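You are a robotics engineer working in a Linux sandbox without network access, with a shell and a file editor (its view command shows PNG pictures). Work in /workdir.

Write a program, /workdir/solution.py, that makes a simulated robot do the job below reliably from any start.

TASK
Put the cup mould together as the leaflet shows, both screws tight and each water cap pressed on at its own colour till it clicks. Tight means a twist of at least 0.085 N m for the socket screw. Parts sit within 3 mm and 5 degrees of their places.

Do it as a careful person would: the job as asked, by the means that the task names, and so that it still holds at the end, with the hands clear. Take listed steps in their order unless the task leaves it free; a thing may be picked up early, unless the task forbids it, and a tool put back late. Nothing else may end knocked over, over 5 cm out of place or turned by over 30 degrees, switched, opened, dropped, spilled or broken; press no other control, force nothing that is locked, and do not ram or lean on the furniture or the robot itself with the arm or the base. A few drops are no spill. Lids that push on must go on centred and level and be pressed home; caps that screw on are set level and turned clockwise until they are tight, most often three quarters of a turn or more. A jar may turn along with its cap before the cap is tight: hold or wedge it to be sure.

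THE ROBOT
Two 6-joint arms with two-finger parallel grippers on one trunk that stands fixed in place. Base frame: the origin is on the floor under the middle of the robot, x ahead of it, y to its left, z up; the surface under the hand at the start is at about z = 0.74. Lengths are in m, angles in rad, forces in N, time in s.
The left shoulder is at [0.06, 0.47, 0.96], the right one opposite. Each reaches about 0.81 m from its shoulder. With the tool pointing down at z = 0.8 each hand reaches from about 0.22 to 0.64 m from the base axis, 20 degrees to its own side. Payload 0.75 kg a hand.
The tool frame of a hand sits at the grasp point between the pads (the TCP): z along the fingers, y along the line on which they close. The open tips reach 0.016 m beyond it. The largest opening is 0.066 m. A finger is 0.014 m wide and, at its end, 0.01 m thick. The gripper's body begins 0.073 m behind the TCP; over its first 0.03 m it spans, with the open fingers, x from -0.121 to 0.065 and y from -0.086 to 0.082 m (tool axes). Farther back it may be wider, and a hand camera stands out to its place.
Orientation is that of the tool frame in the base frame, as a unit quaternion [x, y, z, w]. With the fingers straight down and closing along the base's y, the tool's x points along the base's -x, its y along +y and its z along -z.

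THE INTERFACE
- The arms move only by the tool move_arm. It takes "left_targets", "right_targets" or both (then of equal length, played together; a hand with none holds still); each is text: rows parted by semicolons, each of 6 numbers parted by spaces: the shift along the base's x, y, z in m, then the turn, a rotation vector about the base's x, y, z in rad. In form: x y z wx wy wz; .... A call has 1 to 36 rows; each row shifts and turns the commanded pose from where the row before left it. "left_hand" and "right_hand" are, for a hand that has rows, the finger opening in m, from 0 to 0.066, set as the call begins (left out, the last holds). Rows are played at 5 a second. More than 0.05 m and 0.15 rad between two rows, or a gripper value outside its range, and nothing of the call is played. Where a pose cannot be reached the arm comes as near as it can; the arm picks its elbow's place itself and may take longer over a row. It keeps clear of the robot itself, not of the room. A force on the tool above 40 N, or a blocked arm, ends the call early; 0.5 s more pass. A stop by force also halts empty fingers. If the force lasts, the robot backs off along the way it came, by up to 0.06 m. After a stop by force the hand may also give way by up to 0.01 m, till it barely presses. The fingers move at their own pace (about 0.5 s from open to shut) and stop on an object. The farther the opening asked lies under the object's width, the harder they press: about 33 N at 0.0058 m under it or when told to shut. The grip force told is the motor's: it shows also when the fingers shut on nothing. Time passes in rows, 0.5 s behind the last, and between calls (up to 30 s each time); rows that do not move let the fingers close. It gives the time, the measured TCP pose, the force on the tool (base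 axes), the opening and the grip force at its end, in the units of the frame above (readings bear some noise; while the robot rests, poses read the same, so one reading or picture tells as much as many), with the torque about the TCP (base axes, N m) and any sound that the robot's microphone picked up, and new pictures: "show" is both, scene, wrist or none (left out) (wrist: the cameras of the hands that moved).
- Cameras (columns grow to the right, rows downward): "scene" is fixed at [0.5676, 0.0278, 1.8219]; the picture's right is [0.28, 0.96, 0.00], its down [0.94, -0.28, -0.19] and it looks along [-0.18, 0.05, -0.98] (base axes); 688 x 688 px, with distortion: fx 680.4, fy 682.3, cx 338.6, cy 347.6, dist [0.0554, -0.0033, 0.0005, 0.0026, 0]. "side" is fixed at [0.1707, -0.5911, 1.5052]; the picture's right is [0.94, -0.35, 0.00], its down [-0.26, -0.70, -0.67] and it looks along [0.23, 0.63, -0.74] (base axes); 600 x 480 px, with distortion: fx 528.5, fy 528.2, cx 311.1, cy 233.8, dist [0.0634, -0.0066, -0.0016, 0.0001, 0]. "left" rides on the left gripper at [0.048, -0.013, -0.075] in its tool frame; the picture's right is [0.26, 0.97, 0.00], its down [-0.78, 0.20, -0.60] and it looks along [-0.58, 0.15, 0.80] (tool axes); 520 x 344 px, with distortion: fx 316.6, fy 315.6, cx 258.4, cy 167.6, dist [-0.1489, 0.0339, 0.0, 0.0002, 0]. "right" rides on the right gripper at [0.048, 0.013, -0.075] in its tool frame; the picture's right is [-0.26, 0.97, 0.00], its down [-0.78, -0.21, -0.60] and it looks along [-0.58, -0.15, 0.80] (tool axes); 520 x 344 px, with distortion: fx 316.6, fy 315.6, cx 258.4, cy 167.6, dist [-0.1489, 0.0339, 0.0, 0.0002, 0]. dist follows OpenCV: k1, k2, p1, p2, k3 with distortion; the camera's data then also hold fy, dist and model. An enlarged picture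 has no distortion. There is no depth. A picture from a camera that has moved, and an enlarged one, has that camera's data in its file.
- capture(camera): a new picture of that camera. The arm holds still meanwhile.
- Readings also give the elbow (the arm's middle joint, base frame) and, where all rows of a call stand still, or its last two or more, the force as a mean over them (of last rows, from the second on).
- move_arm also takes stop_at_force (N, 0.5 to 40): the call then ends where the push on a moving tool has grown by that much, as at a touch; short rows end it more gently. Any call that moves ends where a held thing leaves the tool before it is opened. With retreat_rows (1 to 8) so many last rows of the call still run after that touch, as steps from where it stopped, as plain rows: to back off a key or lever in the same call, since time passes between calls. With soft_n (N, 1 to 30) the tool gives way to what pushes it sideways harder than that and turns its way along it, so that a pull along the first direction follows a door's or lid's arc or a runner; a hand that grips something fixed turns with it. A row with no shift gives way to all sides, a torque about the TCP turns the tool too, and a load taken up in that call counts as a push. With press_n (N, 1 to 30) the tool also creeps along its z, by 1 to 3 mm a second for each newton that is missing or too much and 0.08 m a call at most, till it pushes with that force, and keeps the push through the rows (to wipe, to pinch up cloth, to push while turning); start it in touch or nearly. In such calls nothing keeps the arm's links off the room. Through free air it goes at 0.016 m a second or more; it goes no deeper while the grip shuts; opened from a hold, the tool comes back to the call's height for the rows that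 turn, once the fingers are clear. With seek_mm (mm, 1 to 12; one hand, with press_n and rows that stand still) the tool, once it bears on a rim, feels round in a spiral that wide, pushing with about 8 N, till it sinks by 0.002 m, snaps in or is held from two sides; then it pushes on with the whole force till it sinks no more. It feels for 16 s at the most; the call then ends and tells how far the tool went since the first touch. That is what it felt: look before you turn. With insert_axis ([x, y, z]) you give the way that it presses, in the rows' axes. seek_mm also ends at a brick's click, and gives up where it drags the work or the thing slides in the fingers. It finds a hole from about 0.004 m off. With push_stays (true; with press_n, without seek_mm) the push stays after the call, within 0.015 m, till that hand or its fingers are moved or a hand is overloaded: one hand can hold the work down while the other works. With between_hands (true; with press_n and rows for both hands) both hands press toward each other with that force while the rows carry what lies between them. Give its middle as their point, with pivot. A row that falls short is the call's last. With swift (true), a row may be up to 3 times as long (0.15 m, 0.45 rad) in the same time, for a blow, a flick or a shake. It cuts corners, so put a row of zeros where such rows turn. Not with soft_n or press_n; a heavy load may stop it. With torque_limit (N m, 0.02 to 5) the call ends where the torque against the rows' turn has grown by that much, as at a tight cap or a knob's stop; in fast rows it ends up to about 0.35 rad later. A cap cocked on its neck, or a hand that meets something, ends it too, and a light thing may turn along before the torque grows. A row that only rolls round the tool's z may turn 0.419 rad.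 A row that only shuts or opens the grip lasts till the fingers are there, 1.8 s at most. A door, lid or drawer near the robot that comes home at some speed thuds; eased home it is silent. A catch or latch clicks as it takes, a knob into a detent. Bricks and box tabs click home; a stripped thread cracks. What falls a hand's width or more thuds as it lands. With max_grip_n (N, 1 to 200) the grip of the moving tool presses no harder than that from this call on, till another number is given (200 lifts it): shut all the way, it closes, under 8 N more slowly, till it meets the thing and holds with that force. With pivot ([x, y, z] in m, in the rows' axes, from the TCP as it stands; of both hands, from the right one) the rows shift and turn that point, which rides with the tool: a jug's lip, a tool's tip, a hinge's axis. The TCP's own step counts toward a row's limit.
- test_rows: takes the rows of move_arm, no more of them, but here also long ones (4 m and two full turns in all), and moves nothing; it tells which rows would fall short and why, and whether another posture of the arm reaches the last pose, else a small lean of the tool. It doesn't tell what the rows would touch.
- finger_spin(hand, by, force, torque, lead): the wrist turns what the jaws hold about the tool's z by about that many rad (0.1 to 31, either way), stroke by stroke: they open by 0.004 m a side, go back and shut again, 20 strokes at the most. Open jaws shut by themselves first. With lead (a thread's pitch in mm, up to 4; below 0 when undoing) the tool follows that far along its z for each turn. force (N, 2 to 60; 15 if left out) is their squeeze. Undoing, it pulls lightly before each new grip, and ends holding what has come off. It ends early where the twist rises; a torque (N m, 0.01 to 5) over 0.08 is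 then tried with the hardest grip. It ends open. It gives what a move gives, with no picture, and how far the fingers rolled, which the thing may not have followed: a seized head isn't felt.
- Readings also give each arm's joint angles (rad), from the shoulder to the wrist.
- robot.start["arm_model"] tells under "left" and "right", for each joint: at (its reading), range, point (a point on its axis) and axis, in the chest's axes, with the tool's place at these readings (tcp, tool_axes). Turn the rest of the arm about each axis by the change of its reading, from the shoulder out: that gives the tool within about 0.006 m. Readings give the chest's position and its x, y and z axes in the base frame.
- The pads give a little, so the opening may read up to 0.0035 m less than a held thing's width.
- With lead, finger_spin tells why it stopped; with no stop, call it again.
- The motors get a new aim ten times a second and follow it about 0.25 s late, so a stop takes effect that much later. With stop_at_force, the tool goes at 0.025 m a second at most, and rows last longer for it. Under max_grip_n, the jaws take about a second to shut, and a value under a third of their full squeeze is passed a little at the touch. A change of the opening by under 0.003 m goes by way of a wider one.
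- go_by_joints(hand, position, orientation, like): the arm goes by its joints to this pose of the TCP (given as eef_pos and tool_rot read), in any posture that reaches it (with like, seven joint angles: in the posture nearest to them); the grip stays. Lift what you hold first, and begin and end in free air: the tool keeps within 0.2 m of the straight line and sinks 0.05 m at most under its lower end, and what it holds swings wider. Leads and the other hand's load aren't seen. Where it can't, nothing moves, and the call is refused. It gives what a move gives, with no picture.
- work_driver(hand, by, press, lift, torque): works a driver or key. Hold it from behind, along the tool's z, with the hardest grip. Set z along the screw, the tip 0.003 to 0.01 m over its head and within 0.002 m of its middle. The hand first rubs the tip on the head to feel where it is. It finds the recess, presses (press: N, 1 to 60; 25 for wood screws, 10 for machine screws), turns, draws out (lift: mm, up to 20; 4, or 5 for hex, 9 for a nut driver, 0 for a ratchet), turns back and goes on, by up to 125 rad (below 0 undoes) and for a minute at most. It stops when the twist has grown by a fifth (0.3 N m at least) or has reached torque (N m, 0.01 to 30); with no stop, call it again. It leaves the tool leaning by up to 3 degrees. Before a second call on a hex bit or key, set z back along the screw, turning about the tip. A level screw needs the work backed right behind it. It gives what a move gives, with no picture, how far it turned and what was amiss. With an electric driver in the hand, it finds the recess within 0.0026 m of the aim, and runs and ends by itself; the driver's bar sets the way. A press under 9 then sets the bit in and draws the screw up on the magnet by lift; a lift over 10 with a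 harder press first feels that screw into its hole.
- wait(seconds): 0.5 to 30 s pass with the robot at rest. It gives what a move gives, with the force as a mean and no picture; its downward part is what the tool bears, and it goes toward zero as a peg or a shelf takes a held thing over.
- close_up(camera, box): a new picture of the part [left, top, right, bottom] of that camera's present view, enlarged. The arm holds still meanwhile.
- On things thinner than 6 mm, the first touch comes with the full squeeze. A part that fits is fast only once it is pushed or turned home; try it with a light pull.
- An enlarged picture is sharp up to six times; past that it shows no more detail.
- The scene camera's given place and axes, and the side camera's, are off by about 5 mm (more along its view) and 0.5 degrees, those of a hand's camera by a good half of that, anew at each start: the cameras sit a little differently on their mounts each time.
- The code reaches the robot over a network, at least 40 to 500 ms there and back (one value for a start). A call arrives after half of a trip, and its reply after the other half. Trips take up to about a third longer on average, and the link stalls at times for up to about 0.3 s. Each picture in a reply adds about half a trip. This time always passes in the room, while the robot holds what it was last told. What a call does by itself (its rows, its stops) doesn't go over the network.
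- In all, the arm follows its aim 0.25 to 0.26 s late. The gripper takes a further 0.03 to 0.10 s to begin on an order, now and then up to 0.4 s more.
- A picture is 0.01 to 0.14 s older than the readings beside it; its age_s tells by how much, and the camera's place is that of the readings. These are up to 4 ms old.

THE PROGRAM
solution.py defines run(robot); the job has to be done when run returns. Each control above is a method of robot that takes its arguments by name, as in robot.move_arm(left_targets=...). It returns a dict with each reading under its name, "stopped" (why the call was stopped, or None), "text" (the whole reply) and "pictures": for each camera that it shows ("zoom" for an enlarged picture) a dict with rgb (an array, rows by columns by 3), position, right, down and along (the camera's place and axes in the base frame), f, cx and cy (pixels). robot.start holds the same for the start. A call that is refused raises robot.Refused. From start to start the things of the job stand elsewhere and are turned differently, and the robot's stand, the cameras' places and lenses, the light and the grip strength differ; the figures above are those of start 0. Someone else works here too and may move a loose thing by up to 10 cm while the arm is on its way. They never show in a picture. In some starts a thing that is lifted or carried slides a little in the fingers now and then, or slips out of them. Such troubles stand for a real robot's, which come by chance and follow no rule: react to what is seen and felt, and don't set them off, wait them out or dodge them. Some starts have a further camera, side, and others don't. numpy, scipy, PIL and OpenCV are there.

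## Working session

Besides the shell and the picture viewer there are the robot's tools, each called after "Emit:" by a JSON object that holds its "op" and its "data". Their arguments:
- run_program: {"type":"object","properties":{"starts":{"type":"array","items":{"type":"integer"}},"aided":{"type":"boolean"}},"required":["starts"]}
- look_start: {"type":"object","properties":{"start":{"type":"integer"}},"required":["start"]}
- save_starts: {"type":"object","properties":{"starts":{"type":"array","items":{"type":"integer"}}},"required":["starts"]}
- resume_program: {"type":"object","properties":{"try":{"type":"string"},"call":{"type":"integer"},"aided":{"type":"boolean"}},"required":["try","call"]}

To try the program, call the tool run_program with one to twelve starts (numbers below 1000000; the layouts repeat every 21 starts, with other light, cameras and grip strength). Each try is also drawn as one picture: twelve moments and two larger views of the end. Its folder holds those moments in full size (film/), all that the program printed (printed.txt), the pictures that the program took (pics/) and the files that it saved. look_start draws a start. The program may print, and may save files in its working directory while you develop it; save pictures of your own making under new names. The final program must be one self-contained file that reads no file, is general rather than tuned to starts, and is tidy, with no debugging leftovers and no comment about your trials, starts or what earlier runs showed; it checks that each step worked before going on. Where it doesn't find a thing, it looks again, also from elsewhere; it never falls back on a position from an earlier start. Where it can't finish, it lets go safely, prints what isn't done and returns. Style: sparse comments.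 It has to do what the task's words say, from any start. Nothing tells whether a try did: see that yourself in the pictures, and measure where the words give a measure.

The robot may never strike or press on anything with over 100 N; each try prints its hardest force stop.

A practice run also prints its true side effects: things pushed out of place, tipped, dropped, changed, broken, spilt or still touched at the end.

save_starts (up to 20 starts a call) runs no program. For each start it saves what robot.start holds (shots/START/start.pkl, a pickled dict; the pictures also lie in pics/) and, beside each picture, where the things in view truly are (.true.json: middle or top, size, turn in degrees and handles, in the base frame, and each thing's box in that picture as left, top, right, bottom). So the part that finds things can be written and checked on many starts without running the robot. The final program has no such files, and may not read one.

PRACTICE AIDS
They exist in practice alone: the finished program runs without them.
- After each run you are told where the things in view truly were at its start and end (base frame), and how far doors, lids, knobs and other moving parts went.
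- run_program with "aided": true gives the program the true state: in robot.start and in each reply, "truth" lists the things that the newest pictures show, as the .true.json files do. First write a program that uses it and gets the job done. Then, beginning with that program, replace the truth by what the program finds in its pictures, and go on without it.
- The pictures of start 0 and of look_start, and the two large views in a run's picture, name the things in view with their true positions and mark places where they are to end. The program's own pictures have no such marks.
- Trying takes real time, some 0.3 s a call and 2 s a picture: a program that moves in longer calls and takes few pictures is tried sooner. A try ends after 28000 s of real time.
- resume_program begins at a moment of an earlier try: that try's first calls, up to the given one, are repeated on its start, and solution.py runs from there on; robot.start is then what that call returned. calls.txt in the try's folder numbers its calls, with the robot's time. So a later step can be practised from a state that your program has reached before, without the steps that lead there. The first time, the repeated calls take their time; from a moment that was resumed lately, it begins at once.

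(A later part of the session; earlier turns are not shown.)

```bash
cd /workdir; cat src/job.py
```

```text
THREAD_TURNS, PITCH = 4, 0.001
# Past its seat the screw's twist grows by about 0.22 N m for each radian.
TIGHT, AMPLE, PLAY = np.radians([25, 33, 8])
SIXTH = np.pi / 3


class Job(Fitter):
    """Builds the mould in the leaflet's order."""

    def __init__(self, robot):
        super().__init__(robot)
        self.planner = self.key_plan = self.worker = self.key_yaw = self.was = self.unread = None
        self.seated, self.places = [], []

    def run_in(self, screw):
        """Turns the screw down by strokes of the whole hand about its axis, till the fingers slide on it."""
        arm, hold, yaws = self.planner.strokes(screw)
        log("run in", arm.side, np.degrees(hold.lean), np.degrees(yaws[[0, -1]]), hold.tool[:3, 3])  #D
        plate, opening = self.world.top(), hold.openings[0]
        place, screw.heading, bite = (inv(plate.T) @ screw.T)[:, 3], None, False

        def at(yaw, height=0.0):
            screw.T[:2, 3] = (plate.T @ place)[:2]
            return upright(yaw, [*screw.T[:2, 3], TABLE + SCREW_HOME + height]) @ hold.tool

        self.travel(arm, arm.way_up(at(yaws[0], 0.012)), opening)
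        arm.opening, arm.retreat = opening, (0.02, 0)
        for _ in range(50):
            left = 2 * np.pi * THREAD_TURNS - screw.turned
            screw.T[2, 3] = TABLE + SCREW_HOME + PITCH * max(left / 2 / np.pi, 0)
            view, head = self.sight(arm, screw), apply(screw.T, 0.021 * UP)
            if left < 0:
                near, before = arm.enlarge(view, head, 0.03), screw.heading
                keep("socket", CALLS[3], screw.T.copy(), near)  #D
                screw.heading, clear = socket_heading(near, screw.T, [arm.own_fingers()])
                log("   heading", np.degrees(screw.heading).round(1), round(clear, 2))  #D
                if bite and before is not None and abs(wrap(6 * (screw.heading - before))) < 1:
                    self.seated.append(screw)
                    log("NOTE seated", np.degrees(screw.turned).round())  #D
                    return self.withdraw(arm)
            height = max(screw.T[2, 3] - TABLE - SCREW_HOME - 0.001, 0.0007)
            arm.line(at(yaws[0], height + 0.001), 0.004)
            n = arm.settle(at(yaws[0], height), head, SNUG * (1, 1, 0.8, 1, 1, 1), 4)
            arm.relax(0)
            log("   shut", n, arm.width, (small_motion(arm.tool() @ inv(at(yaws[0])), head) * 1e3).round(1))  #D
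            yaw, bite = yaws[0], 0.0065 < arm.width < 0.0108
            if bite:
                span = left + 0.6 if left >= 0 else SIXTH / 2 + 0.01
                arm.go([at(y, height) for y in yaws[1:] if yaws[0] - y < span], free=False)
                yaw -= wrap(yaws[0] - yaw_of(arm.tool() @ inv(hold.tool)) - 2) + 2
                screw.turned += yaws[0] - yaw
            log("   turned", np.degrees(screw.turned).round(), arm.width, arm.read("contact_force"), arm.read("wrist_torque"), (small_motion(arm.tool() @ inv(at(yaw)), head) * 1e3).round(1))  #D
            arm.relax(opening)
            arm.go([at(yaw, 0.006), *(at(y, 0.012) for y in np.linspace(yaw, yaws[0], 2 + int((yaws[0] - yaw) / 0.14)))])
        raise Trouble("the screw does not run down")

    def hand_over(self, giver, hold):
        taker = self.other(giver)
        self.travel(giver, [self.planner.meeting(giver, taker, hold) @ inv(giver.grip)])
        giver.check_grip(giver.view())
        stance = Stance(0, HALF_TURN, hold.openings[0], LOOK_BACK, (0, 0))
        self.take(giver.load, Plan(0, taker, hold, stance, stance))

    def fetch_key(self):
        """Gives the arm that holds the key ready for work."""
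        key = self.world.one("key")
        if not any(arm.load for arm in self.arms):
            self.key_plan, self.worker = self.planner.key_plans(self.seated)
            log("key", self.key_plan.arm.side, np.degrees(self.key_plan.hold.lean), self.key_plan.take, self.worker and np.degrees(self.worker[1].lean))  #D
            self.wanted, self.key_yaw = key, yaw_of(key.T @ self.key_plan.take.turn)
            self.take(key, self.key_plan)
        if self.worker and self.key_plan.arm.load:
            self.hand_over(self.key_plan.arm, self.worker[1])
        return next(arm for arm in self.arms if arm.load)

    def tighten(self, screw):
        """Turns the seated screw on with the key."""
        arm = self.fetch_key()
        yaws = self.planner.key_stroke(arm, arm.hold, screw)[1]
        if yaws is None:
            raise Trouble("no way to work the key")
        start = yaws[0] - (yaws[0] - screw.heading) % SIXTH
        end = max(yaws[-1], start - (AMPLE - screw.twisted) - PLAY)
        heads = [upright(yaw, apply(screw.T, SCREW * UP)) for yaw in np.linspace(start, end, 9)]
        log("stroke", np.degrees([yaws[0], start, end, yaws[-1]]).round())  #D
        self.travel(arm, arm.way_up(raised(heads[0], 0.025) @ inv(arm.grip)))
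        self.sight(arm)
        arm.retreat, self.unread = (0.02, 0), screw
        self.peck(arm, screw, heads[0], heads[::4])
        depth = (arm.held() - heads[0])[2, 3]
        arm.go([raised(T, depth) @ inv(arm.grip) for T in heads[1:]], free=False, push=4.0)
        log("   turned", self.off(arm, heads[-1]), arm.read("contact_force"), arm.read("wrist_torque"), arm.width)  #D
        arm.relax()
        self.withdraw(arm)

    def read_socket(self, screw):
        """Reads off the screw's socket how far the key has turned it."""
        arm, head = min(self.arms, key=lambda a: a.load is not None), apply(screw.T, SCREW * UP)
        self.park(self.other(arm))
        vantages = list(self.vantages(arm, head, [self.other(arm).tool()]))
        if not vantages:
            raise Trouble("no way to see the screw")
        self.travel(arm, [min(vantages, key=lambda v: v[1][2] / (v[1] @ v[1]))[0]], OPEN)
        near = arm.enlarge(self.sight(arm, screw), head, 0.03)
        keep("socket", CALLS[3], screw.T.copy(), near)  #D
        heading, clear = socket_heading(near, screw.T, [])
        turn = (screw.heading - heading + 0.15) % SIXTH - 0.15
        screw.heading, screw.twisted, self.unread = heading, screw.twisted + turn, None
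        log("NOTE twisted", np.degrees([heading, turn, screw.twisted]).round(1), round(clear, 2))  #D
        if turn < 0.08 and screw.twisted <= TIGHT:
            raise Trouble("the screw has not followed the key")

    def return_key(self):
        arm, stance, holder = self.key_plan.arm, self.key_plan.take, self.world.one("holder")
        if not arm.load:
            self.hand_over(self.other(arm), self.key_plan.hold)
        key, home = arm.load, upright(self.key_yaw, apply(holder.T, IN_HOLDER[:3, 3]))
        mouth = raised(home, (HOLDER - KEY_FOOT) * MM)
        self.travel(arm, arm.way_up(raised(mouth, 0.02) @ inv(arm.grip)))
        self.sight(arm)
        arm.retreat = stance.way
        self.peck(arm, holder, mouth, [home])
        self.lower(arm, home)
        self.park(self.other(arm))
        self.let_go(arm, stance, home)
        self.look_at(arm, key)
        self.wanted = None
        self.withdraw(arm)

    def carry_out(self, move):
        arm, thing = move.plan.arm, move.thing
        log(thing.kind, arm.side, np.degrees(move.plan.hold.lean).round(), [(round(s.cost, 1), round(yaw_of(s.turn), 2), *np.round([s.opening, s.back, *s.way], 3).tolist()) for s in move.plan[3:]], thing.T[:3, 3], move.goal[:3, 3], move.final)  #D
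        self.wanted, self.was = thing, Thing(thing.kind, thing.T)
        arm.mishaps[thing.kind, move.plan.hold.lean] += 1
        self.take(thing, move.plan)
        (self.fit if move.final else self.stand)(arm, move.plan.put, move.goal)
        arm.mishaps[thing.kind, move.plan.hold.lean] -= 1
        self.wanted = None

    def free_hands(self):
        """Takes the hands away from the work, and sets down the part that they still hold."""
        for arm in self.out[:]:
            if arm.load and arm.lost_load():
                arm.load.T, arm.load = arm.held(), None
            if not arm.load:
                arm.relax(max(arm.opening, arm.width))
            self.withdraw(arm)
        for arm in self.arms:
            if arm.load and arm.load.loose:
                self.stand(arm, *self.planner.refuge(arm))
                self.wanted = None

    def recover(self):
        """Clears the hands and finds again the thing that they were at."""
        self.free_hands()
        world, thing = self.world, self.wanted
        if thing and not any(arm.load for arm in self.arms):
            if thing.kind == "key":
                self.clear_view()
                whole = world.picture("scene")
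                world.find_key(whole, world.tiles("scene", whole))
            elif thing in world.things and not thing.placed:
                world.things.remove(thing)
                world.upset.add(thing.kind)
                world.lost = [self.was, thing]
                self.places = [t.middle for t in world.lost][:1 + (np.linalg.norm(thing.middle - self.was.middle)> 0.08)]
            self.wanted = None
        if world.missing() and not any(arm.load for arm in self.arms):
            self.search(self.places)

    def advance(self, stage):
        """Takes the next action of this step of the leaflet; False when none is left."""
        screws = [t for t in self.world.things if t.kind == "screw" and t.placed]
        loose, slack = [t for t in screws if t not in self.seated], [t for t in screws if t.twisted <= TIGHT]
        if self.planner.goals(STEPS[stage].kind):
            self.carry_out(self.planner.next_move(stage))
        elif loose:
            self.run_in(loose[0])
        elif self.unread:
            self.read_socket(self.unread)
        elif slack:
            self.tighten(slack[0])
        elif any(arm.load for arm in self.arms):
            self.return_key()
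        else:
            return False
        return True

    def assemble(self):
        for stage in range(len(STEPS)):
            troubles, troubled, busy = 0, False, True
            while busy:
                try:
                    if troubled:
                        self.recover()
                    troubled = False
                    busy = self.advance(stage)
                except Trouble as trouble:
                    log("TROUBLE", trouble)  #D
                    troubles, troubled = troubles + 1, True
                    if troubles > 9:
                        raise

    def prepare(self):
        self.clear_view()
        self.world.find_parts(*self.world.find_fixtures("scene"))
        log("missing", self.world.missing())  #D
        for arm in self.arms:
            self.calibrate(arm)
        self.search()
        self.planner = Planner(self.world, self.arms)

    def work(self):
        try:
            self.prepare()
            self.assemble()
        except Trouble as trouble:
            log("NOTE gave up:", trouble)
            self.free_hands()
        for arm in self.out[:]:
            self.park(arm)
```

```bash
cd /workdir; cat src/arm.py
```

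```text
OPEN = 0.066
PINCH = np.array([0.0041, 0, 0.0125])
TRAVEL = TABLE + 0.185
REACH = 0.596
LOWEST = np.array([-3.0, -1.6, 0.48, -3.0, 0.22, -3.0])
HIGHEST = np.array([3.0, 1.21, 3.0, 3.0, 2.15, 3.0])
BAND = np.array([1.8, 12.5, 6.5, 2.2, 2.8, 3.0]) * 1e-3
GIVE = np.array([0, 2.1, 1.9, 14, 7.7, 0]) * 1e-3
JERK = np.array([0.8, 2.0, 2.2, 0.9, 1.7, 1.0]) * 1e-3
TICK = 1.534e-3
LOCAL = np.array([0.0005] * 3 + [0.0012] * 3)
ERRORS = np.r_[0.02, 0.012, 0.012, 0.06, 0.04, 0.04, [0.007] * 3, [0.002] * 3, LOCAL]


class Trouble(Exception):
    """A step did not work."""


class Stop(Trouble):
    """The robot ended a move early."""


def lever(r):
    """Carries a small motion, shift and turn, over to a point r away."""
    return np.block([[np.eye(3), np.cross(np.eye(3), r).T], [np.zeros((3, 3)), np.eye(3)]])


def raised(T, height):
    return pose(p=height * UP) @ T


def backed(T, distance):
    return T @ pose(p=-distance * UP)


def spaced(length):
    return np.linspace(0, length, 1 + int(np.ceil(length / 0.015)))


def straight(A, B, step):
    x = small_motion(B @ inv(A), A[:3, 3])
    n = 1 + int(max(np.linalg.norm(x[:3]) / step, np.linalg.norm(x[3:]) / 0.11))
    return [motion(x * k / n, A[:3, 3]) @ A for k in range(1, n + 1)]


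class Arm:
    """One arm. It learns its joints' friction from the readings, and where the hand truly is from pictures."""

    def __init__(self, robot, side):
        self.robot, self.side, self.reading = robot, side, robot.start
        self.load = self.hold = self.grip = self.shown = None
        self.push, self.opening, self.retreat, self.clicks, self.mishaps = 0.0, OPEN, (0, 0), 0, Counter()
        self.aim = fk(side, self.q + 0.7 * self.sag(self.q))
        self.band = BAND.copy()
        self.friction_cov = np.array([np.diag([0.004, b / 5]) ** 2 for b in BAND])
        self.errors, self.cov = np.zeros(18), np.diag(ERRORS ** 2)
        told = pose(Rotation.from_quat(self.read("tool_rot")).as_matrix(), self.read("eef_pos"))
        self.mount = inv(told) @ View(robot.start["pictures"][side]).T

    def read(self, name):
        return self.reading[f"{self.side}_{name}"]

    @property
    def q(self):
        return np.delete(self.read("joint angles"), 2) * JOINT_SIGN[self.side]

    @property
    def width(self):
        return self.read("gripper_width")

    def holds(self, kind):
        return self.load is not None and self.load.kind == kind

    def sag(self, q):
        """How far each joint's aim must lead to bear the weight of the arm and its load, and to push down."""
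        T, points, axes = chain(self.side, q)
        load = (MASS.get(self.load.kind, 0) if self.load else 0) - self.push / 9.81
        masses = ((0.8, points[1:3].mean(0), 1), (0.7, points[2:4].mean(0), 2), (1.2, apply(T, -0.12 * UP), 5),
                  (load, apply(T, PINCH), 5))
        return GIVE * sum(9.81 * m * (np.cross(at - points, UP) * axes).sum(1) * (np.arange(6) <= last)
                          for m, at, last in masses)

    def tool(self, q=None):
        e = self.errors
        T = motion(e[6:12], SHOULDER[self.side]) @ fk(self.side, (self.q if q is None else q) + e[:6])
        return motion(e[12:], T[:3, 3]) @ T

    def held(self):
        return self.tool() @ self.grip

    def nominal(self, T):
        T = T.copy()
        T[..., :3, 3] -= self.errors[12:15]
        T[..., :3, :3] = rot(-self.errors[15:]) @ T[..., :3, :3]
        return inv(motion(self.errors[6:12], SHOULDER[self.side])) @ T

    def joints(self, T):
        return ik(self.side, self.nominal(T)) - self.errors[:6]

    def reaches(self, T):
        q = self.joints(T)
        near = np.linalg.norm([wrist(self.side, T)[..., :2], T[..., :2, 3] - SHOULDER[self.side][:2]], axis=-1).min(0) < 0.2
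        near |= (T[..., 0, 3] < 0.24) & (T[..., 2, 3] < 0.9)
        return ((q > LOWEST) & (q < HIGHEST)).all(-1) & (q[..., 2] + self.errors[2] > LOWEST[2]) & ~near

    def slopes(self, q, point):
        """How the hand moves at the point with each of the hidden errors."""
        to_point = lever(point - fk(self.side, q)[:3, 3])
        return np.hstack([to_point @ jacobian(self.side, q), lever(point - SHOULDER[self.side]), to_point])

    def learn(self, q, point, x, C):
        """Takes in that the hand was seen x, with covariance C, away from where it was thought to be."""
        H = self.slopes(q, point)
        gain = self.cov @ H.T @ np.linalg.inv(H @ self.cov @ H.T + C)
        self.errors = self.errors + gain @ x
        self.cov = self.cov - gain @ H @ self.cov

    def forget(self, before, after):
        keep = np.r_[np.ones(12), np.full(6, np.exp(-np.linalg.norm(after - before) / 0.5))]
        self.errors, self.cov = self.errors * keep, self.cov * np.outer(keep, keep)
        J = jacobian(self.side, after) * (after != before) * 0.3 * TICK
        self.cov[12:, 12:] += np.diag((1 - keep[12:] ** 2) * LOCAL ** 2) + J @ J.T

    def call(self, control, **arguments):
        before = self.q
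        self.reading = control(**arguments)
        self.clicks += bool(re.search("heard.*(click|snap)", self.reading["text"]))
        self.forget(before, self.q)

    def lose_aim(self):
        """A stop sets the aim to the measured pose, from which the arm sinks as far as friction lets it."""
        self.push = 0.0
        sag = self.sag(self.q)
        self.aim = fk(self.side, self.q + sag - np.clip(sag, -self.band, self.band))
        self.friction_cov[:, 0, 0] = (2 * BAND + 0.005) ** 2

    def play(self, aims, opening=None, **options):
        rows = []
        for T in aims:
            x = small_motion(T @ inv(self.aim), self.aim[:3, 3])
            n = 1 + int(max(np.linalg.norm(x[:3]) / 0.049, np.linalg.norm(x[3:]) / 0.148))
            rows += [" ".join(f"{v:.7f}" for v in x / n)] * n
            self.aim = T
        if opening is not None:
            options[f"{self.side}_hand"] = float(np.clip(opening, 0, OPEN))
        for i in range(0, len(rows), 36):
            self.call(self.robot.move_arm, **{f"{self.side}_targets": ";".join(rows[i:i + 36])}, **options)
            if self.reading["stopped"]:
                self.lose_aim()
                raise Stop(f"the {self.side} arm was stopped: {self.reading['stopped']}")

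    def follow(self, path, opening=None, free=True, push=0.0, **options):
        """Goes through these joint angles, each joint's aim leading by what its friction takes, and eases to rest."""
        start = last = self.q
        aims = [ik(self.side, self.aim)]
        command, way = aims[0] - self.sag(start), np.zeros(6)
        self.push = push
        for q in path:
            moves = np.abs(q - last) > 0.3 * TICK
            way = np.where(moves, np.sign(q - last), way)
            last = np.where(moves, q, last)
            command = np.where(moves, q + way * self.band, command)
            aims.append(command + self.sag(last))
        while np.abs(aims[-1] - aims[-2]).max() > 0.004:
            aims.insert(-1, (aims[-1] + aims[-2]) / 2)
        self.play([fk(self.side, q) for q in aims[1:] + aims[-1:]], opening, **options)
        LOG.append((self.side, free, start, last, way, command, self.q, self.band.copy(), len(path)))  #D
        if free and not push:
            self.learn_friction(command - self.q - way * self.band, way, np.linalg.norm(last - start))

    def learn_friction(self, misses, way, distance):
        command = ik(self.side, self.aim)
        for j, P in enumerate(self.friction_cov):
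            P += np.diag([0.003, 0.05 * BAND[j]]) ** 2 * (0.01 + min(distance, 1.5))
            if way[j]:
                h = np.array([1, way[j]])
                gain = P @ h / (h @ P @ h + JERK[j] ** 2)
                command[j] -= gain[0] * misses[j]
                self.band[j] = np.clip(self.band[j] + gain[1] * misses[j], 0.5 * BAND[j], 1.7 * BAND[j])
                P -= np.outer(gain, h @ P)
        self.aim = fk(self.side, command)

    def go(self, poses, opening=None, free=True, **options):
        self.follow([self.joints(T) for T in poses], opening, free, **options)

    def line(self, T, step=0.02, opening=None, free=True, **options):
        self.go(straight(self.tool(), T, step), opening, free, **options)

    def rub(self, point, push, radius, shift=np.zeros(3)):
        """Pushes down while the point slides by shift and circles. Shoulder and elbow keep their aims."""
        joints = [0, 3, 4, 5]
        J = self.slopes(self.q, point)[:, joints] * np.array([1, 1, 0.3, 0.05, 0.05, 0.08])[:, None]
        steps = np.zeros((6, 3))
        steps[joints] = np.linalg.pinv(J)[:, :3]
        sizes = np.r_[0, 0, 0.5, [1] * 9, 0.5, 0] if radius else np.zeros(3)
        places = [shift * min(1, k / 3) + radius * size * rz(k * np.pi / 4)[:, 0] for k, size in enumerate(sizes)]
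        self.follow([self.q + steps @ p for p in places], free=False, push=push)

    def slant(self, point):
        """How the point moves, for each unit that it rises, when the shoulder alone moves."""
        way = self.slopes(self.q, point)[:3, 1]
        return way / way[2]

    def dip(self, point, depth):
        """Lowers the point by the shoulder alone, so that the other joints add no scatter."""
        step = -depth / self.slopes(self.q, point)[2, 1] * np.eye(6)[1]
        self.follow([self.q + k * step for k in (0.5, 1)], free=False)

    def relax(self, opening=None):
        self.push = 0.0
        self.play([fk(self.side, self.q + self.sag(self.q))] * 2, opening)

    def set_fingers(self, opening, **options):
        self.play([self.aim] * 2, opening, **options)

    def settle(self, T, point, slack, tries=10):
        """Brings the hand to T, within slack at the point, by as few joints as will do: each adds its own scatter."""
        for attempt in range(tries + 1):
            error = small_motion(T @ inv(self.tool()), point) / slack
            if np.linalg.norm(error) < 1 or attempt == tries:
                return attempt
            J = self.slopes(self.q, point)[:, :6] / slack[:, None]
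            options = []
            for joints in (list(c) for n in range(1, 7) for c in combinations(range(6), n)):
                step = np.zeros(6)
                step[joints] = np.linalg.lstsq(J[:, joints], error, rcond=None)[0]
                options.append((((error - J @ step) ** 2).sum() + ((J * JERK)[:, joints] ** 2).sum(), step))
            self.follow([self.q + min(options, key=first)[1]])

    def polar(self, T):
        """The wrist's bearing and distance from the shoulder, the tool's height, its heading off that bearing, its lean."""
        x, y, _ = wrist(self.side, T)
        bearing, heading = np.arctan2(y, x), np.arctan2(-T[0, 1], T[1, 1])
        lean = np.arctan2(T[:3, 2] @ rz(heading)[:, 0], -T[2, 2])
        return np.array([bearing, np.hypot(x, y), T[2, 3], wrap(heading - bearing), lean])

    def from_polar(self, c):
        R = tool_rot(c[0] + c[3], c[4])
        return pose(R, [*(SHOULDER[self.side] + c[1] * rz(c[0])[:, 0] + HAND * R[:, 2])[:2], c[2]])

    def ascent(self, T, height):
        """Poses from T straight up by height, drawn in where that is out of reach."""
        poses = np.array([raised(T, z) for z in spaced(max(height, 0))])
        W = wrist(self.side, self.nominal(poses))
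        out, most = np.hypot(W[:, 0], W[:, 1]), np.clip(np.linalg.norm(W[0]), REACH, REACH + 0.002)
        poses[:, :2, 3] -= W[:, :2] * np.maximum(1 - np.sqrt(most ** 2 - W[:, 2] ** 2) / out, 0)[:, None]
        return list(poses)

    def way_up(self, T, lift=0.0, back=0.0):
        """Poses from T up by lift, back along the fingers, and on up to travelling height."""
        way = self.ascent(T, lift)
        way += [backed(way[-1], d) for d in spaced(back)[1:]]
        return way + self.ascent(way[-1], TRAVEL + 0.035 * self.holds("key") - way[-1][2, 3])[1:]

    def sweep(self, *stations):
        poses = []
        for a, b in zip(stations, stations[1:]):
            d = np.abs(b - a)
            n = 1 + int(max(np.hypot(0.7 * d[0], np.hypot(d[1], d[2])) / 0.04, (d[0] + d[3] + d[4]) / 0.13))
            poses += [self.from_polar(a + (b - a) * k / n) for k in range(1, n + 1)]
        return poses

    def folded(self, bearing):
        """A resting pose near the shoulder; the bearing counts outward."""
        bearing *= np.sign(SHOULDER[self.side][1])
        return pose(tool_rot(bearing), SHOULDER[self.side] + rz(bearing) @ (0.26, 0, 0.02))

    def shadow(self, T, eye):
        """The share of the table that the arm, with its hand at T, hides from the eye."""
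        joints = chain(self.side, ik(self.side, T))[1]
        P = np.vstack([np.linspace(a, b, 8) for a, b in zip(joints[1:4], [*joints[2:4], T[:3, 3]])])
        rays = grid((X, 0.24, 0.02), (Y, 0.5, 0.02)) + (0.48, 0, TABLE) - eye
        misses = np.linalg.norm(np.cross(rays[:, None], P - eye), axis=2).min(1) / np.linalg.norm(rays, axis=1)
        return np.mean(misses < 0.07)

    def view(self):
        view = View(self.robot.capture(camera=self.side)["pictures"][self.side])
        view.q, view.told = self.q, view.T
        view.T = self.tool() @ self.mount
        snapshot(self)  #D
        return view

    def enlarge(self, view, point, width):
        """An enlarged picture, about that wide at the point, of the view just taken."""
        extent = np.array([view.w, view.h]) * np.clip(width / pixel_size(view, point) / view.w, 1 / 6, 1)
        corner = np.clip(view.project(point) - extent / 2, 0, (view.w, view.h) - extent)
        box = [int(b) for b in (*corner, *(corner + extent))]
        near = View(self.robot.close_up(camera=self.side, box=box)["pictures"]["zoom"])
        near.T = view.T @ inv(view.told) @ near.T
        return near

    def own_fingers(self, q=None):
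        return fingers(self.width, 1.0), self.tool(q)

    def calibrate_mount(self, views):
        """Finds where the camera truly sits on the hand from the open fingers in its pictures."""
        shape, here = fingers(self.width), np.eye(4)
        shifts, found = grid(*[(e, 0.011, 0.001) for e in np.eye(3)]), []
        for view in views:
            view.T = self.mount
        E = outline(views[0], shape, here)
        start = shifts[sum(shift_scores(view, E, here, shifts, 3) for view in views).argmax()]
        for view in views:
            D = align(view, [(shape, here)], [], self.mount[:3, 3], [0.003] * 3 + [0.005] * 3, start=np.r_[start, 0, 0, 0])[0]
            found.append(small_motion(D, self.mount[:3, 3]))
        self.mount = inv(motion(np.median(found, 0), self.mount[:3, 3])) @ self.mount

    def lost_load(self):
        return self.width < self.hold.width - 0.0055

    def feel_load(self):
        if self.lost_load():
            raise Trouble(f"the {self.load.kind} has slipped from the fingers")

    def check_grip(self, view):
        """Measures how the part sits in the fingers; if it shows worse than before, it may have slid."""
        self.feel_load()
        thing, tool = self.load, self.tool()
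        held, pinch, across = tool @ self.grip, apply(tool, PINCH), tool[:3, 1]
        up = held[:3, 2]
        ahead = np.cross(across, up)
        shifts = [0.0008 * ahead, 0.0001 * across, 0.0006 * up]
        turns = [0.002 * ahead, 0.015 * across, (1e-6 if thing.round else 0.003) * up]
        spread = np.array([np.r_[s, 0, 0, 0] for s in shifts] + [np.r_[0, 0, 0, t] for t in turns]).T

        def fit(reaches, rise=0.0, tilt=0.0):
            T = motion(np.r_[rise * up, tilt * across], pinch) @ held
            D, share, _ = align(view, [(thing.solids, T)], [self.own_fingers()], pinch, spread, reaches, spacing=2.0)
            return share, D @ T

        share, T = fit((3, 2, 2))
        if share < min(self.shown - 0.06, 0.8) or share < 0.55:
            starts = [(rise, 0) for rise in np.arange(0.006, -0.02, -0.003)] + [(0, tilt) for tilt in (-0.14, -0.07, 0.07, 0.14)]
            other = max((fit((8, 6, 4, 3, 2, 2), *start) for start in starts), key=first)
            log("   wide", round(share, 2), round(other[0], 2), (small_motion(other[1] @ inv(held), pinch) * 1e3).round(1))  #D
            if other[0] > share + 0.06:
                share, T = other
        thing.T, self.grip, self.shown = T, inv(tool) @ T, share
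        x = small_motion(inv(self.first_grip) @ self.grip, np.zeros(3))  #D
        log("   in hand", round(share, 2), (x[:3] * 1e3).round(2), np.degrees(x[3:]).round(2))  #D

    def locate(self, view, bodies, hiding=(), doubt=0.0):
        """Finds the hand from where known things show in its picture; doubt is how well they are known."""
        view.T = self.tool(view.q) @ self.mount
        eye, hiding = view.T[:3, 3], [self.own_fingers(view.q), *hiding]
        E = scene_outline(view, bodies, hiding, 7)
        if len(E) < 40:
            return 0.0
        H = self.slopes(view.q, eye)
        prior = 4 * H @ self.cov @ H.T + np.diag([(doubt + 0.0004) ** 2] * 3 + [0.001 ** 2] * 3)
        shift, turn = (np.sqrt(np.trace(prior[k, k]) / 3) for k in (slice(3), slice(3, 6)))
        reach = min(0.04, 1.5 * (shift + 0.2 * turn))
        start, reaches = np.zeros(6), (8, 6, 4, 3, 2, 2)
        if reach > 0.005:
            right, down, along = view.T[:3, :3].T
            shifts = grid((right, reach, 0.003), (down, reach, 0.003), (along, reach / 2, 0.007))
            fits = []
            for spin in grid((along, min(0.11, 1.5 * turn), 0.035)):
                scores = shift_scores(view, E, motion(np.r_[0, 0, 0, spin], eye), shifts, 6)
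                fits.append((scores.max(), np.r_[shifts[scores.argmax()], spin]))
            start, reaches = max(fits, key=first)[1], (14, 12, 10, *reaches)
            prior += np.diag([0.003 ** 2] * 3 + [0.015 ** 2] * 3)
        D, share, C = align(view, bodies, hiding, eye, np.linalg.cholesky(prior), reaches, start)
        x = small_motion(inv(D), eye)
        log("   locate", len(E), round(share, 2), (small_motion(inv(D), self.tool(view.q)[:3, 3]) * 1e3).round(1), round(reach * 1e3, 1))  #D
        if share > 0.55:
            self.learn(view.q, eye, x, C + np.diag([doubt ** 2 + 1e-9] * 3 + [(2 * doubt) ** 2 + 1e-8] * 3))
            view.T = self.tool(view.q) @ self.mount
        return share
```

```bash
cd /workdir; cat src/world.py
```

```text
PLATES = ("stripper", "cavity", "runner")
COUNT = {"stripper": 1, "cavity": 1, "runner": 1, "pillar": 2, "collar": 1, "ring": 2, "insert": 2, "core": 2,
         "red cap": 1, "blue cap": 1, "bush": 1, "screw": 2}
HALF_TURN = pose(rz(np.pi))
RACK_BEHIND, HOLDER_BESIDE = pose(p=(0, 0.137, 0)), pose(p=(0.24, 0.135, 0))
LIKELY = 0.42
IN_HOLDER = pose(p=KEY_FOOT * MM * UP)


class Thing:
    def __init__(self, kind, T):
        self.kind, self.T, self.solids = kind, T, SHAPES[kind]
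        self.loose, self.round = kind in COUNT, isinstance(self.solids[0], Turned)
        self.placed, self.turned, self.twisted, self.heading = False, 0.0, 0.0, None

    @property
    def body(self):
        return self.solids, self.T

    @property
    def fallen(self):
        return self.T[2, 2] < 0.9

    @property
    def level(self):
        """The height of the face on which a round part rests."""
        r, z = self.solids[0].profile.T
        return self.T[2, 3] + (z * self.T[2, 2] - r * np.hypot(*self.T[:2, 2])).min()

    @property
    def middle(self):
        return apply(self.T, (self.solids[0].lo + self.solids[0].hi) / 2)


def gap(P, bodies, far=0.05):
    """How far each of the points lies from the nearest body, up to far."""
    out = np.full(P.shape[:-1], far)
    for solids, T in bodies:
        local = apply(inv(T), P)
        for s in solids:
            near = ((local > s.lo - far) & (local < s.hi + far)).all(-1)
            if near.any():
                out[near] = np.minimum(out[near], s.gap(local[near]))
    return out


def pose_of(view, bodies):
    """The share of the bodies' edges that shows, and the first body's pose, when they are fitted as one."""
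    T = bodies[0][1]
    D, share, _ = align(view, bodies, [], T[:3, 3], [0.01] * 5 + [0.03], (10, 8, 6, 4, 3, 2, 2))
    return share, D @ T


def colour_fits(kind, warm, red):
    if kind == "red cap":
        return red > 0.2 and red > 0.72 * warm
    if kind == "blue cap":
        return warm < -0.12
    if kind == "stripper":
        return warm < -0.04
    if kind in ("core", "collar"):
        return warm > 0.1 and red < 0.72 * warm
    return -0.08 < warm < (0.45 if kind == "ring" else 0.2)


class World:
    """What stands where. Its frame is the base frame, but for the scene camera's error along the table."""

    def __init__(self, robot):
        self.robot = robot
        self.things = []
        self.corrections = {}
        self.upset, self.not_there, self.lost, self.on_mould = set(), [], [], False

    def bodies(self, *but):
        return [t.body for t in self.things if t not in but]

    def one(self, kind):
        return next(t for t in self.things if t.kind == kind)

    def top(self):
        """The plate that lies uppermost in the mould, or the base."""
        return max((t for t in self.things if t.kind == "base" or t.placed and t.kind in PLATES), key=lambda t: t.T[2, 3])

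    def missing(self):
        return [k for k, n in COUNT.items() if sum(t.kind == k for t in self.things) < n]

    def picture(self, camera, box=None, white=None):
        if box is None:
            view = View(self.robot.capture(camera=camera)["pictures"][camera])
        else:
            view = View(self.robot.close_up(camera=camera, box=[int(b) for b in box])["pictures"]["zoom"])
        view.T = self.corrections.get(camera, np.eye(4)) @ view.T
        view.white = table_colour(view) if white is None else white
        return view

    def enlarge(self, camera, whole, uv, size):
        size = min(int(size), whole.w)
        extent = np.array([size, size * whole.h // whole.w])
        corner = np.clip(uv - extent / 2, 0, (whole.w, whole.h) - extent).astype(int)
        return self.picture(camera, [*corner, *(corner + extent)], whole.white)

    def mould_view(self, camera, whole, base):
        points = np.vstack([apply(base @ pose(p=(0, y, z)), SHAPES["base"][1].skin) for y, z in ((0, 0.06), (0.09, 0))])
        uv = whole.project(points)
        size = (np.ptp(uv, axis=0) * (1, whole.w / whole.h)).max()
        return self.enlarge(camera, whole, (uv.min(0) + uv.max(0)) / 2, size + 16)

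    def tiles(self, camera, whole):
        """Enlarged pictures that cover the table."""
        uv = plan_view(whole, 0.02, 0.02)[0][2:-2, 3:-3].reshape(-1, 2)
        uv = uv[whole.within(uv)]
        size = int(whole.w * 0.00062 / pixel_size(whole, self.one("base").middle))
        extent = np.array([size, size * whole.h // whole.w])
        counts = np.maximum(np.ceil((np.ptp(uv, axis=0) - 30) / (extent - 30)), 1).astype(int)
        us, vs = (np.linspace(a, b, n) for a, b, n in zip(uv.min(0) + extent / 2, uv.max(0) - extent / 2, counts))
        return [self.enlarge(camera, whole, np.array([u, v]), size) for u in us for v in vs
                if (np.abs(uv - (u, v)) < extent / 2 - 15).all(1).sum() > 6]

    def find_fixtures(self, camera):
        whole = self.picture(camera)
        for guess in flat_search(whole, SHAPES["base"][0], 3):
            view = self.mould_view(camera, whole, guess)
            share, seen = max((pose_of(view, [(SHAPES["base"], guess @ turn)]) for turn in (np.eye(4), HALF_TURN)),
                              key=first)
            if share > 0.55:
                break
        else:
            raise Trouble("the mould's base is not in sight")
        both = pose_of(view, [(SHAPES["base"], seen), (SHAPES["rack"], seen @ RACK_BEHIND)])
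        if both[0] > 0.85 * share:
            seen = both[1]
        eye = view.T[:3, 3]
        place = eye + (seen[:3, 3] - eye) * (TABLE - eye[2]) / (seen[2, 3] - eye[2])
        base = pose(rz(np.arctan2(seen[1, 0], seen[0, 0])), place)
        self.corrections[camera] = base @ inv(seen)
        for v in (whole, view):
            v.T = self.corrections[camera] @ v.T
        warm = tint(view, view.project(apply(base, [[(s * (NIPPLE[0] + 10) * MM, NIPPLE[1] * MM, 0.012) for s in (1, -1)]])))[0]
        self.red_side = 1 if warm[0, 0] > warm[0, 1] else -1
        self.things = [Thing("base", base), Thing("leaflet", find_leaflet(whole, base))]
        tiles = self.tiles(camera, whole)
        self.find_fixture(tiles, "rack", [base @ RACK_BEHIND, *flat_search(whole, SHAPES["rack"][0], 2)])
        self.find_key(whole, tiles)
        return whole, tiles

    def find_fixture(self, views, kind, guesses):
        score, T = max((self.try_fit(views, kind, T @ turn) for T in guesses for turn in (np.eye(4), HALF_TURN)), key=first)
        self.things.append(Thing(kind, T))
        log(kind, round(score, 2), ((inv(self.one("base").T) @ T)[:2, 3] * 1e3).round(1), np.degrees(np.arctan2(T[1, 0], T[0, 0])).round())  #D

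    def find_key(self, whole, tiles):
        base, handle = self.one("base").T, find_handle(whole)
        self.things = [t for t in self.things if t.kind not in ("key", "holder")]
        under = pose(base[:3, :3], handle[:3, 3])
        self.find_fixture(tiles, "key", [base @ HOLDER_BESIDE @ IN_HOLDER, handle @ IN_HOLDER])
        self.find_fixture(tiles, "holder", [base @ HOLDER_BESIDE, under, under @ pose(rz(np.pi / 2))])

    def try_fit(self, views, kind, T, others=()):
        """A score for such a thing near T, and the pose in which it fits best."""
        thing, others = Thing(kind, T), [*self.bodies(), *others]
        view = clearest(views, thing.middle)
        thing.T = slide(view, thing.solids, T, others)
        return self.score(view, thing, others), thing.T

    def score(self, view, thing, others):
        score, sight, colour = match(view, thing.solids, thing.T, others)
        score *= min(1.0, 0.5 + sight)
        if not thing.loose or score < 0.15:
            return score
        if not colour_fits(thing.kind, *colour):
            return 0.0
        errors = sum(np.linalg.norm(t.middle - thing.middle) < 0.008 and t.T[:3, 2] @ thing.T[:3, 2] > 0.8 for t in self.not_there)
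        if not self.expected(thing.kind, thing.T):
            score *= 0.7 if thing.round and thing.level > TABLE + 0.008 else min(1.0, 0.25 + 0.85 * novelty(view, thing, others))
        return score - 0.12 * errors

    def expected(self, kind, T):
        """Whether T is a place in the rack, or the one in which such a part was last known."""
        places = [t.T[:3, 3] for t in self.lost if t.kind == kind] + list(self.rack_holes()) * (kind == "pillar")
        return T[2, 2] > 0.9 and any(np.linalg.norm(p - T[:3, 3]) < 0.003 for p in places)

    def has_room(self, kind, T):
        middle = Thing(kind, T).middle
        if any(t.kind == kind and np.linalg.norm(t.middle - middle) < 0.008 for t in self.things):
            return False
        return self.expected(kind, T) or gap(np.vstack([middle, apply(T, SHAPES[kind][0].skin)]), self.bodies()).min() > -0.0025

    def rack_holes(self):
        rack = self.one("rack")
        return apply(rack.T, [(x, y, 0.004) for x, y, d in rack.solids[0].holes if d > 0.012])

    def accept(self, views, guesses, others=()):
        """Takes in the best of the guesses, (kind, pose) pairs, for the things that are missing."""
        fits = [(*self.try_fit(views, kind, T, others), kind) for kind, T in guesses]
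        for score, T, kind in sorted(fits, key=lambda f: -f[0]):
            if score > LIKELY and kind in self.missing() and self.has_room(kind, T):
                thing = Thing(kind, T)
                if self.score(clearest(views, thing.middle), thing, [*self.bodies(), *others]) > LIKELY:
                    self.things.append(thing)
                    log("   found", kind, round(score, 2), T[:3, 3], T[:3, 2].round(2))  #D

    def strange_spots(self, views, others):
        """Places on the table near which a picture shows edges that no known thing explains."""
        spots = np.array([(x, y, TABLE) for x in np.arange(*AREA[:, 0], 0.04) for y in np.arange(*AREA[:, 1], 0.04)])
        strange, around = {}, grid((X, 0.04, 0.01), (Y, 0.04, 0.01))
        for view in views:
            edges = (view.ridges(2).max(0) > 0.56) & (distances(view, [*self.bodies(), *others]) > 6)
            strange[view] = cv2.distanceTransform((~edges).astype(np.uint8), cv2.DIST_L2, 3)
        for spot in spots:
            view = clearest(views, spot + 0.01 * UP)
            uv, reach = view.project(spot + 0.01 * UP), 0.036 / pixel_size(view, spot)
            if reach > 20 and view.within(uv, -reach / 2) and view.sample(uv[None, None], strange[view])[0, 0] < reach:
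                if on_table(view, view.project(spot + around)[None]).mean() > 0.2:
                    yield spot

    def postures(self, kind):
        """How such a part may stand or, once it has been upset, lie on a level face."""
        rests = SHAPES[kind][0].rests() if kind in self.upset else []
        lying = [pose(rz(a)) @ T for T in rests if T[2, 2] > -0.9 for a in np.arange(24) * np.pi / 12]
        return [np.eye(4), *lying, *(T for T in rests if T[2, 2] < -0.9 and kind not in ("ring", "collar", "pillar"))]

    def guesses(self, views, kind, spots, others):
        postures, out = self.postures(kind), []
        found = [cell_search(clearest(views, p + 0.015 * UP), SHAPES[kind], pose(p=p) @ T, 0.02) for p in spots for T in postures]
        for score, T in sorted(found, key=lambda f: -f[0]):
            if score > 0.35 and len(out) < 12 + len(postures) and self.has_room(kind, T):
                if all(np.linalg.norm((T - U)[:3, 3]) > 0.004 + 0.006 * (T[2, 2] < 0.9) or T[:3, 2] @ U[:3, 2] < 0.8 for U in out):
                    out.append(T)
        scores = [self.score(clearest(views, T[:3, 3]), Thing(kind, T), [*self.bodies(), *others]) + 0.1 * (1 - k / len(out))
                  for k, T in enumerate(out)]
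        return [(kind, out[k]) for k in np.argsort(scores)[::-1][:6 if len(postures) == 1 else 10]]

    def decks(self):
        """Places on the mould where a part may have been left."""
        top, spots = self.top(), apply(self.one("base").T, grid((X, 0.12, 0.04), (Y, 0.04, 0.04)) + 0.012 * UP)
        return [*spots, *apply(top.T, grid((X, 0.08, 0.04), (Y, 0.01, 0.01)) + top.solids[0].hi[2] * UP)]

    def find_parts(self, whole, views, others=()):
        """Looks for the parts that are missing, on the table, in the rack and, if need be, on the mould."""
        likely = [(t.kind, t.T) for t in self.lost] + [("pillar", pose(p=p)) for p in self.rack_holes()]
        for group in (PLATES, [k for k in COUNT if k not in (*PLATES, "screw")], ["screw"]):
            known = 0
            while known < len(self.things) and (kinds := [k for k in self.missing() if k in group]):
                known = len(self.things)
                if group is PLATES:
                    guesses = [(k, T) for k in kinds for T in flat_search(whole, SHAPES[k][0], 4)]
                else:
                    spots = [*self.strange_spots(views, others), *self.decks() * self.on_mould]
                    guesses = [g for k in kinds for g in self.guesses(views, k, spots, others)]
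                    log("   spots", len(spots))  #D
                self.accept(views, guesses + [g for g in likely if g[0] in kinds], others)

    def best_posture(self, thing, looks):
        """The score and the pose with which a part fits best in all these pictures, each with the fingers in it."""
        def fit(T, half, step, slack):
            shifts = grid((X, half, step), (Y, half, step))
            scores = sum(shift_scores(view, outline(view, thing.solids, T, (), 3, -1e4), T, shifts, slack) for view, _ in looks)
            return scores.max(), pose(p=shifts[scores.argmax()]) @ T

        spot, found = pose(p=[*thing.middle[:2], thing.level]), []
        for _, T in sorted((fit(spot @ T, 0.03, 0.003, 4) for T in self.postures(thing.kind)), key=first)[-16:]:
            spins = (motion(np.r_[0, 0, 0, a * UP], Thing(thing.kind, T).middle) for a in np.linspace(-0.12, 0.12, 5))
            T = max((fit(spin @ T, 0.003, 0.00075, 2) for spin in spins), key=first)[1]
            scores = [self.score(view, Thing(thing.kind, T), [*self.bodies(thing), hand]) for view, hand in looks]
            found.append((np.mean(sorted(scores)[-3:]), T))
        log("   postures", [(round(float(s), 2), *T[:3, 2].round(1).tolist()) for s, T in sorted(found, key=first)[::-1][:5]])  #D
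        return max(found, key=first)

    def revise(self, whole, views, others=()):
        """Forgets the loose parts that do not show where they should, and looks for those that are missing."""
        for thing in [t for t in self.things if t.loose and not t.placed]:
            view, rest = clearest(views, thing.middle), [*self.bodies(thing), *others]
            if view.within(view.project(thing.middle), 10) and pixel_size(view, thing.middle) < 0.0013:
                T = slide(view, thing.solids, thing.T, rest)
                score, sight, _ = match(view, thing.solids, T, rest)
                log("   still there", thing.kind, round(score, 2), round(sight, 2), ((T - thing.T)[:2, 3] * 1e3).round(1))  #D
                if sight > 0.75 and score < 0.25:
                    self.things.remove(thing)
                elif sight > 0.75 and score > 0.6 and np.linalg.norm((T - thing.T)[:3, 3]) > 0.003:
                    thing.T = T
        if self.missing():
            log("   looking for", self.missing())  #D
            self.find_parts(whole, views, others)
            log("   missing", self.missing())  #D

    def look_again(self, camera):
        whole = self.picture(camera)
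        self.revise(whole, self.tiles(camera, whole))

    def look_with_hand(self, view, own_fingers):
        view.white = table_colour(view, [own_fingers, *self.bodies()])
        self.revise(view, [view], [own_fingers])
```

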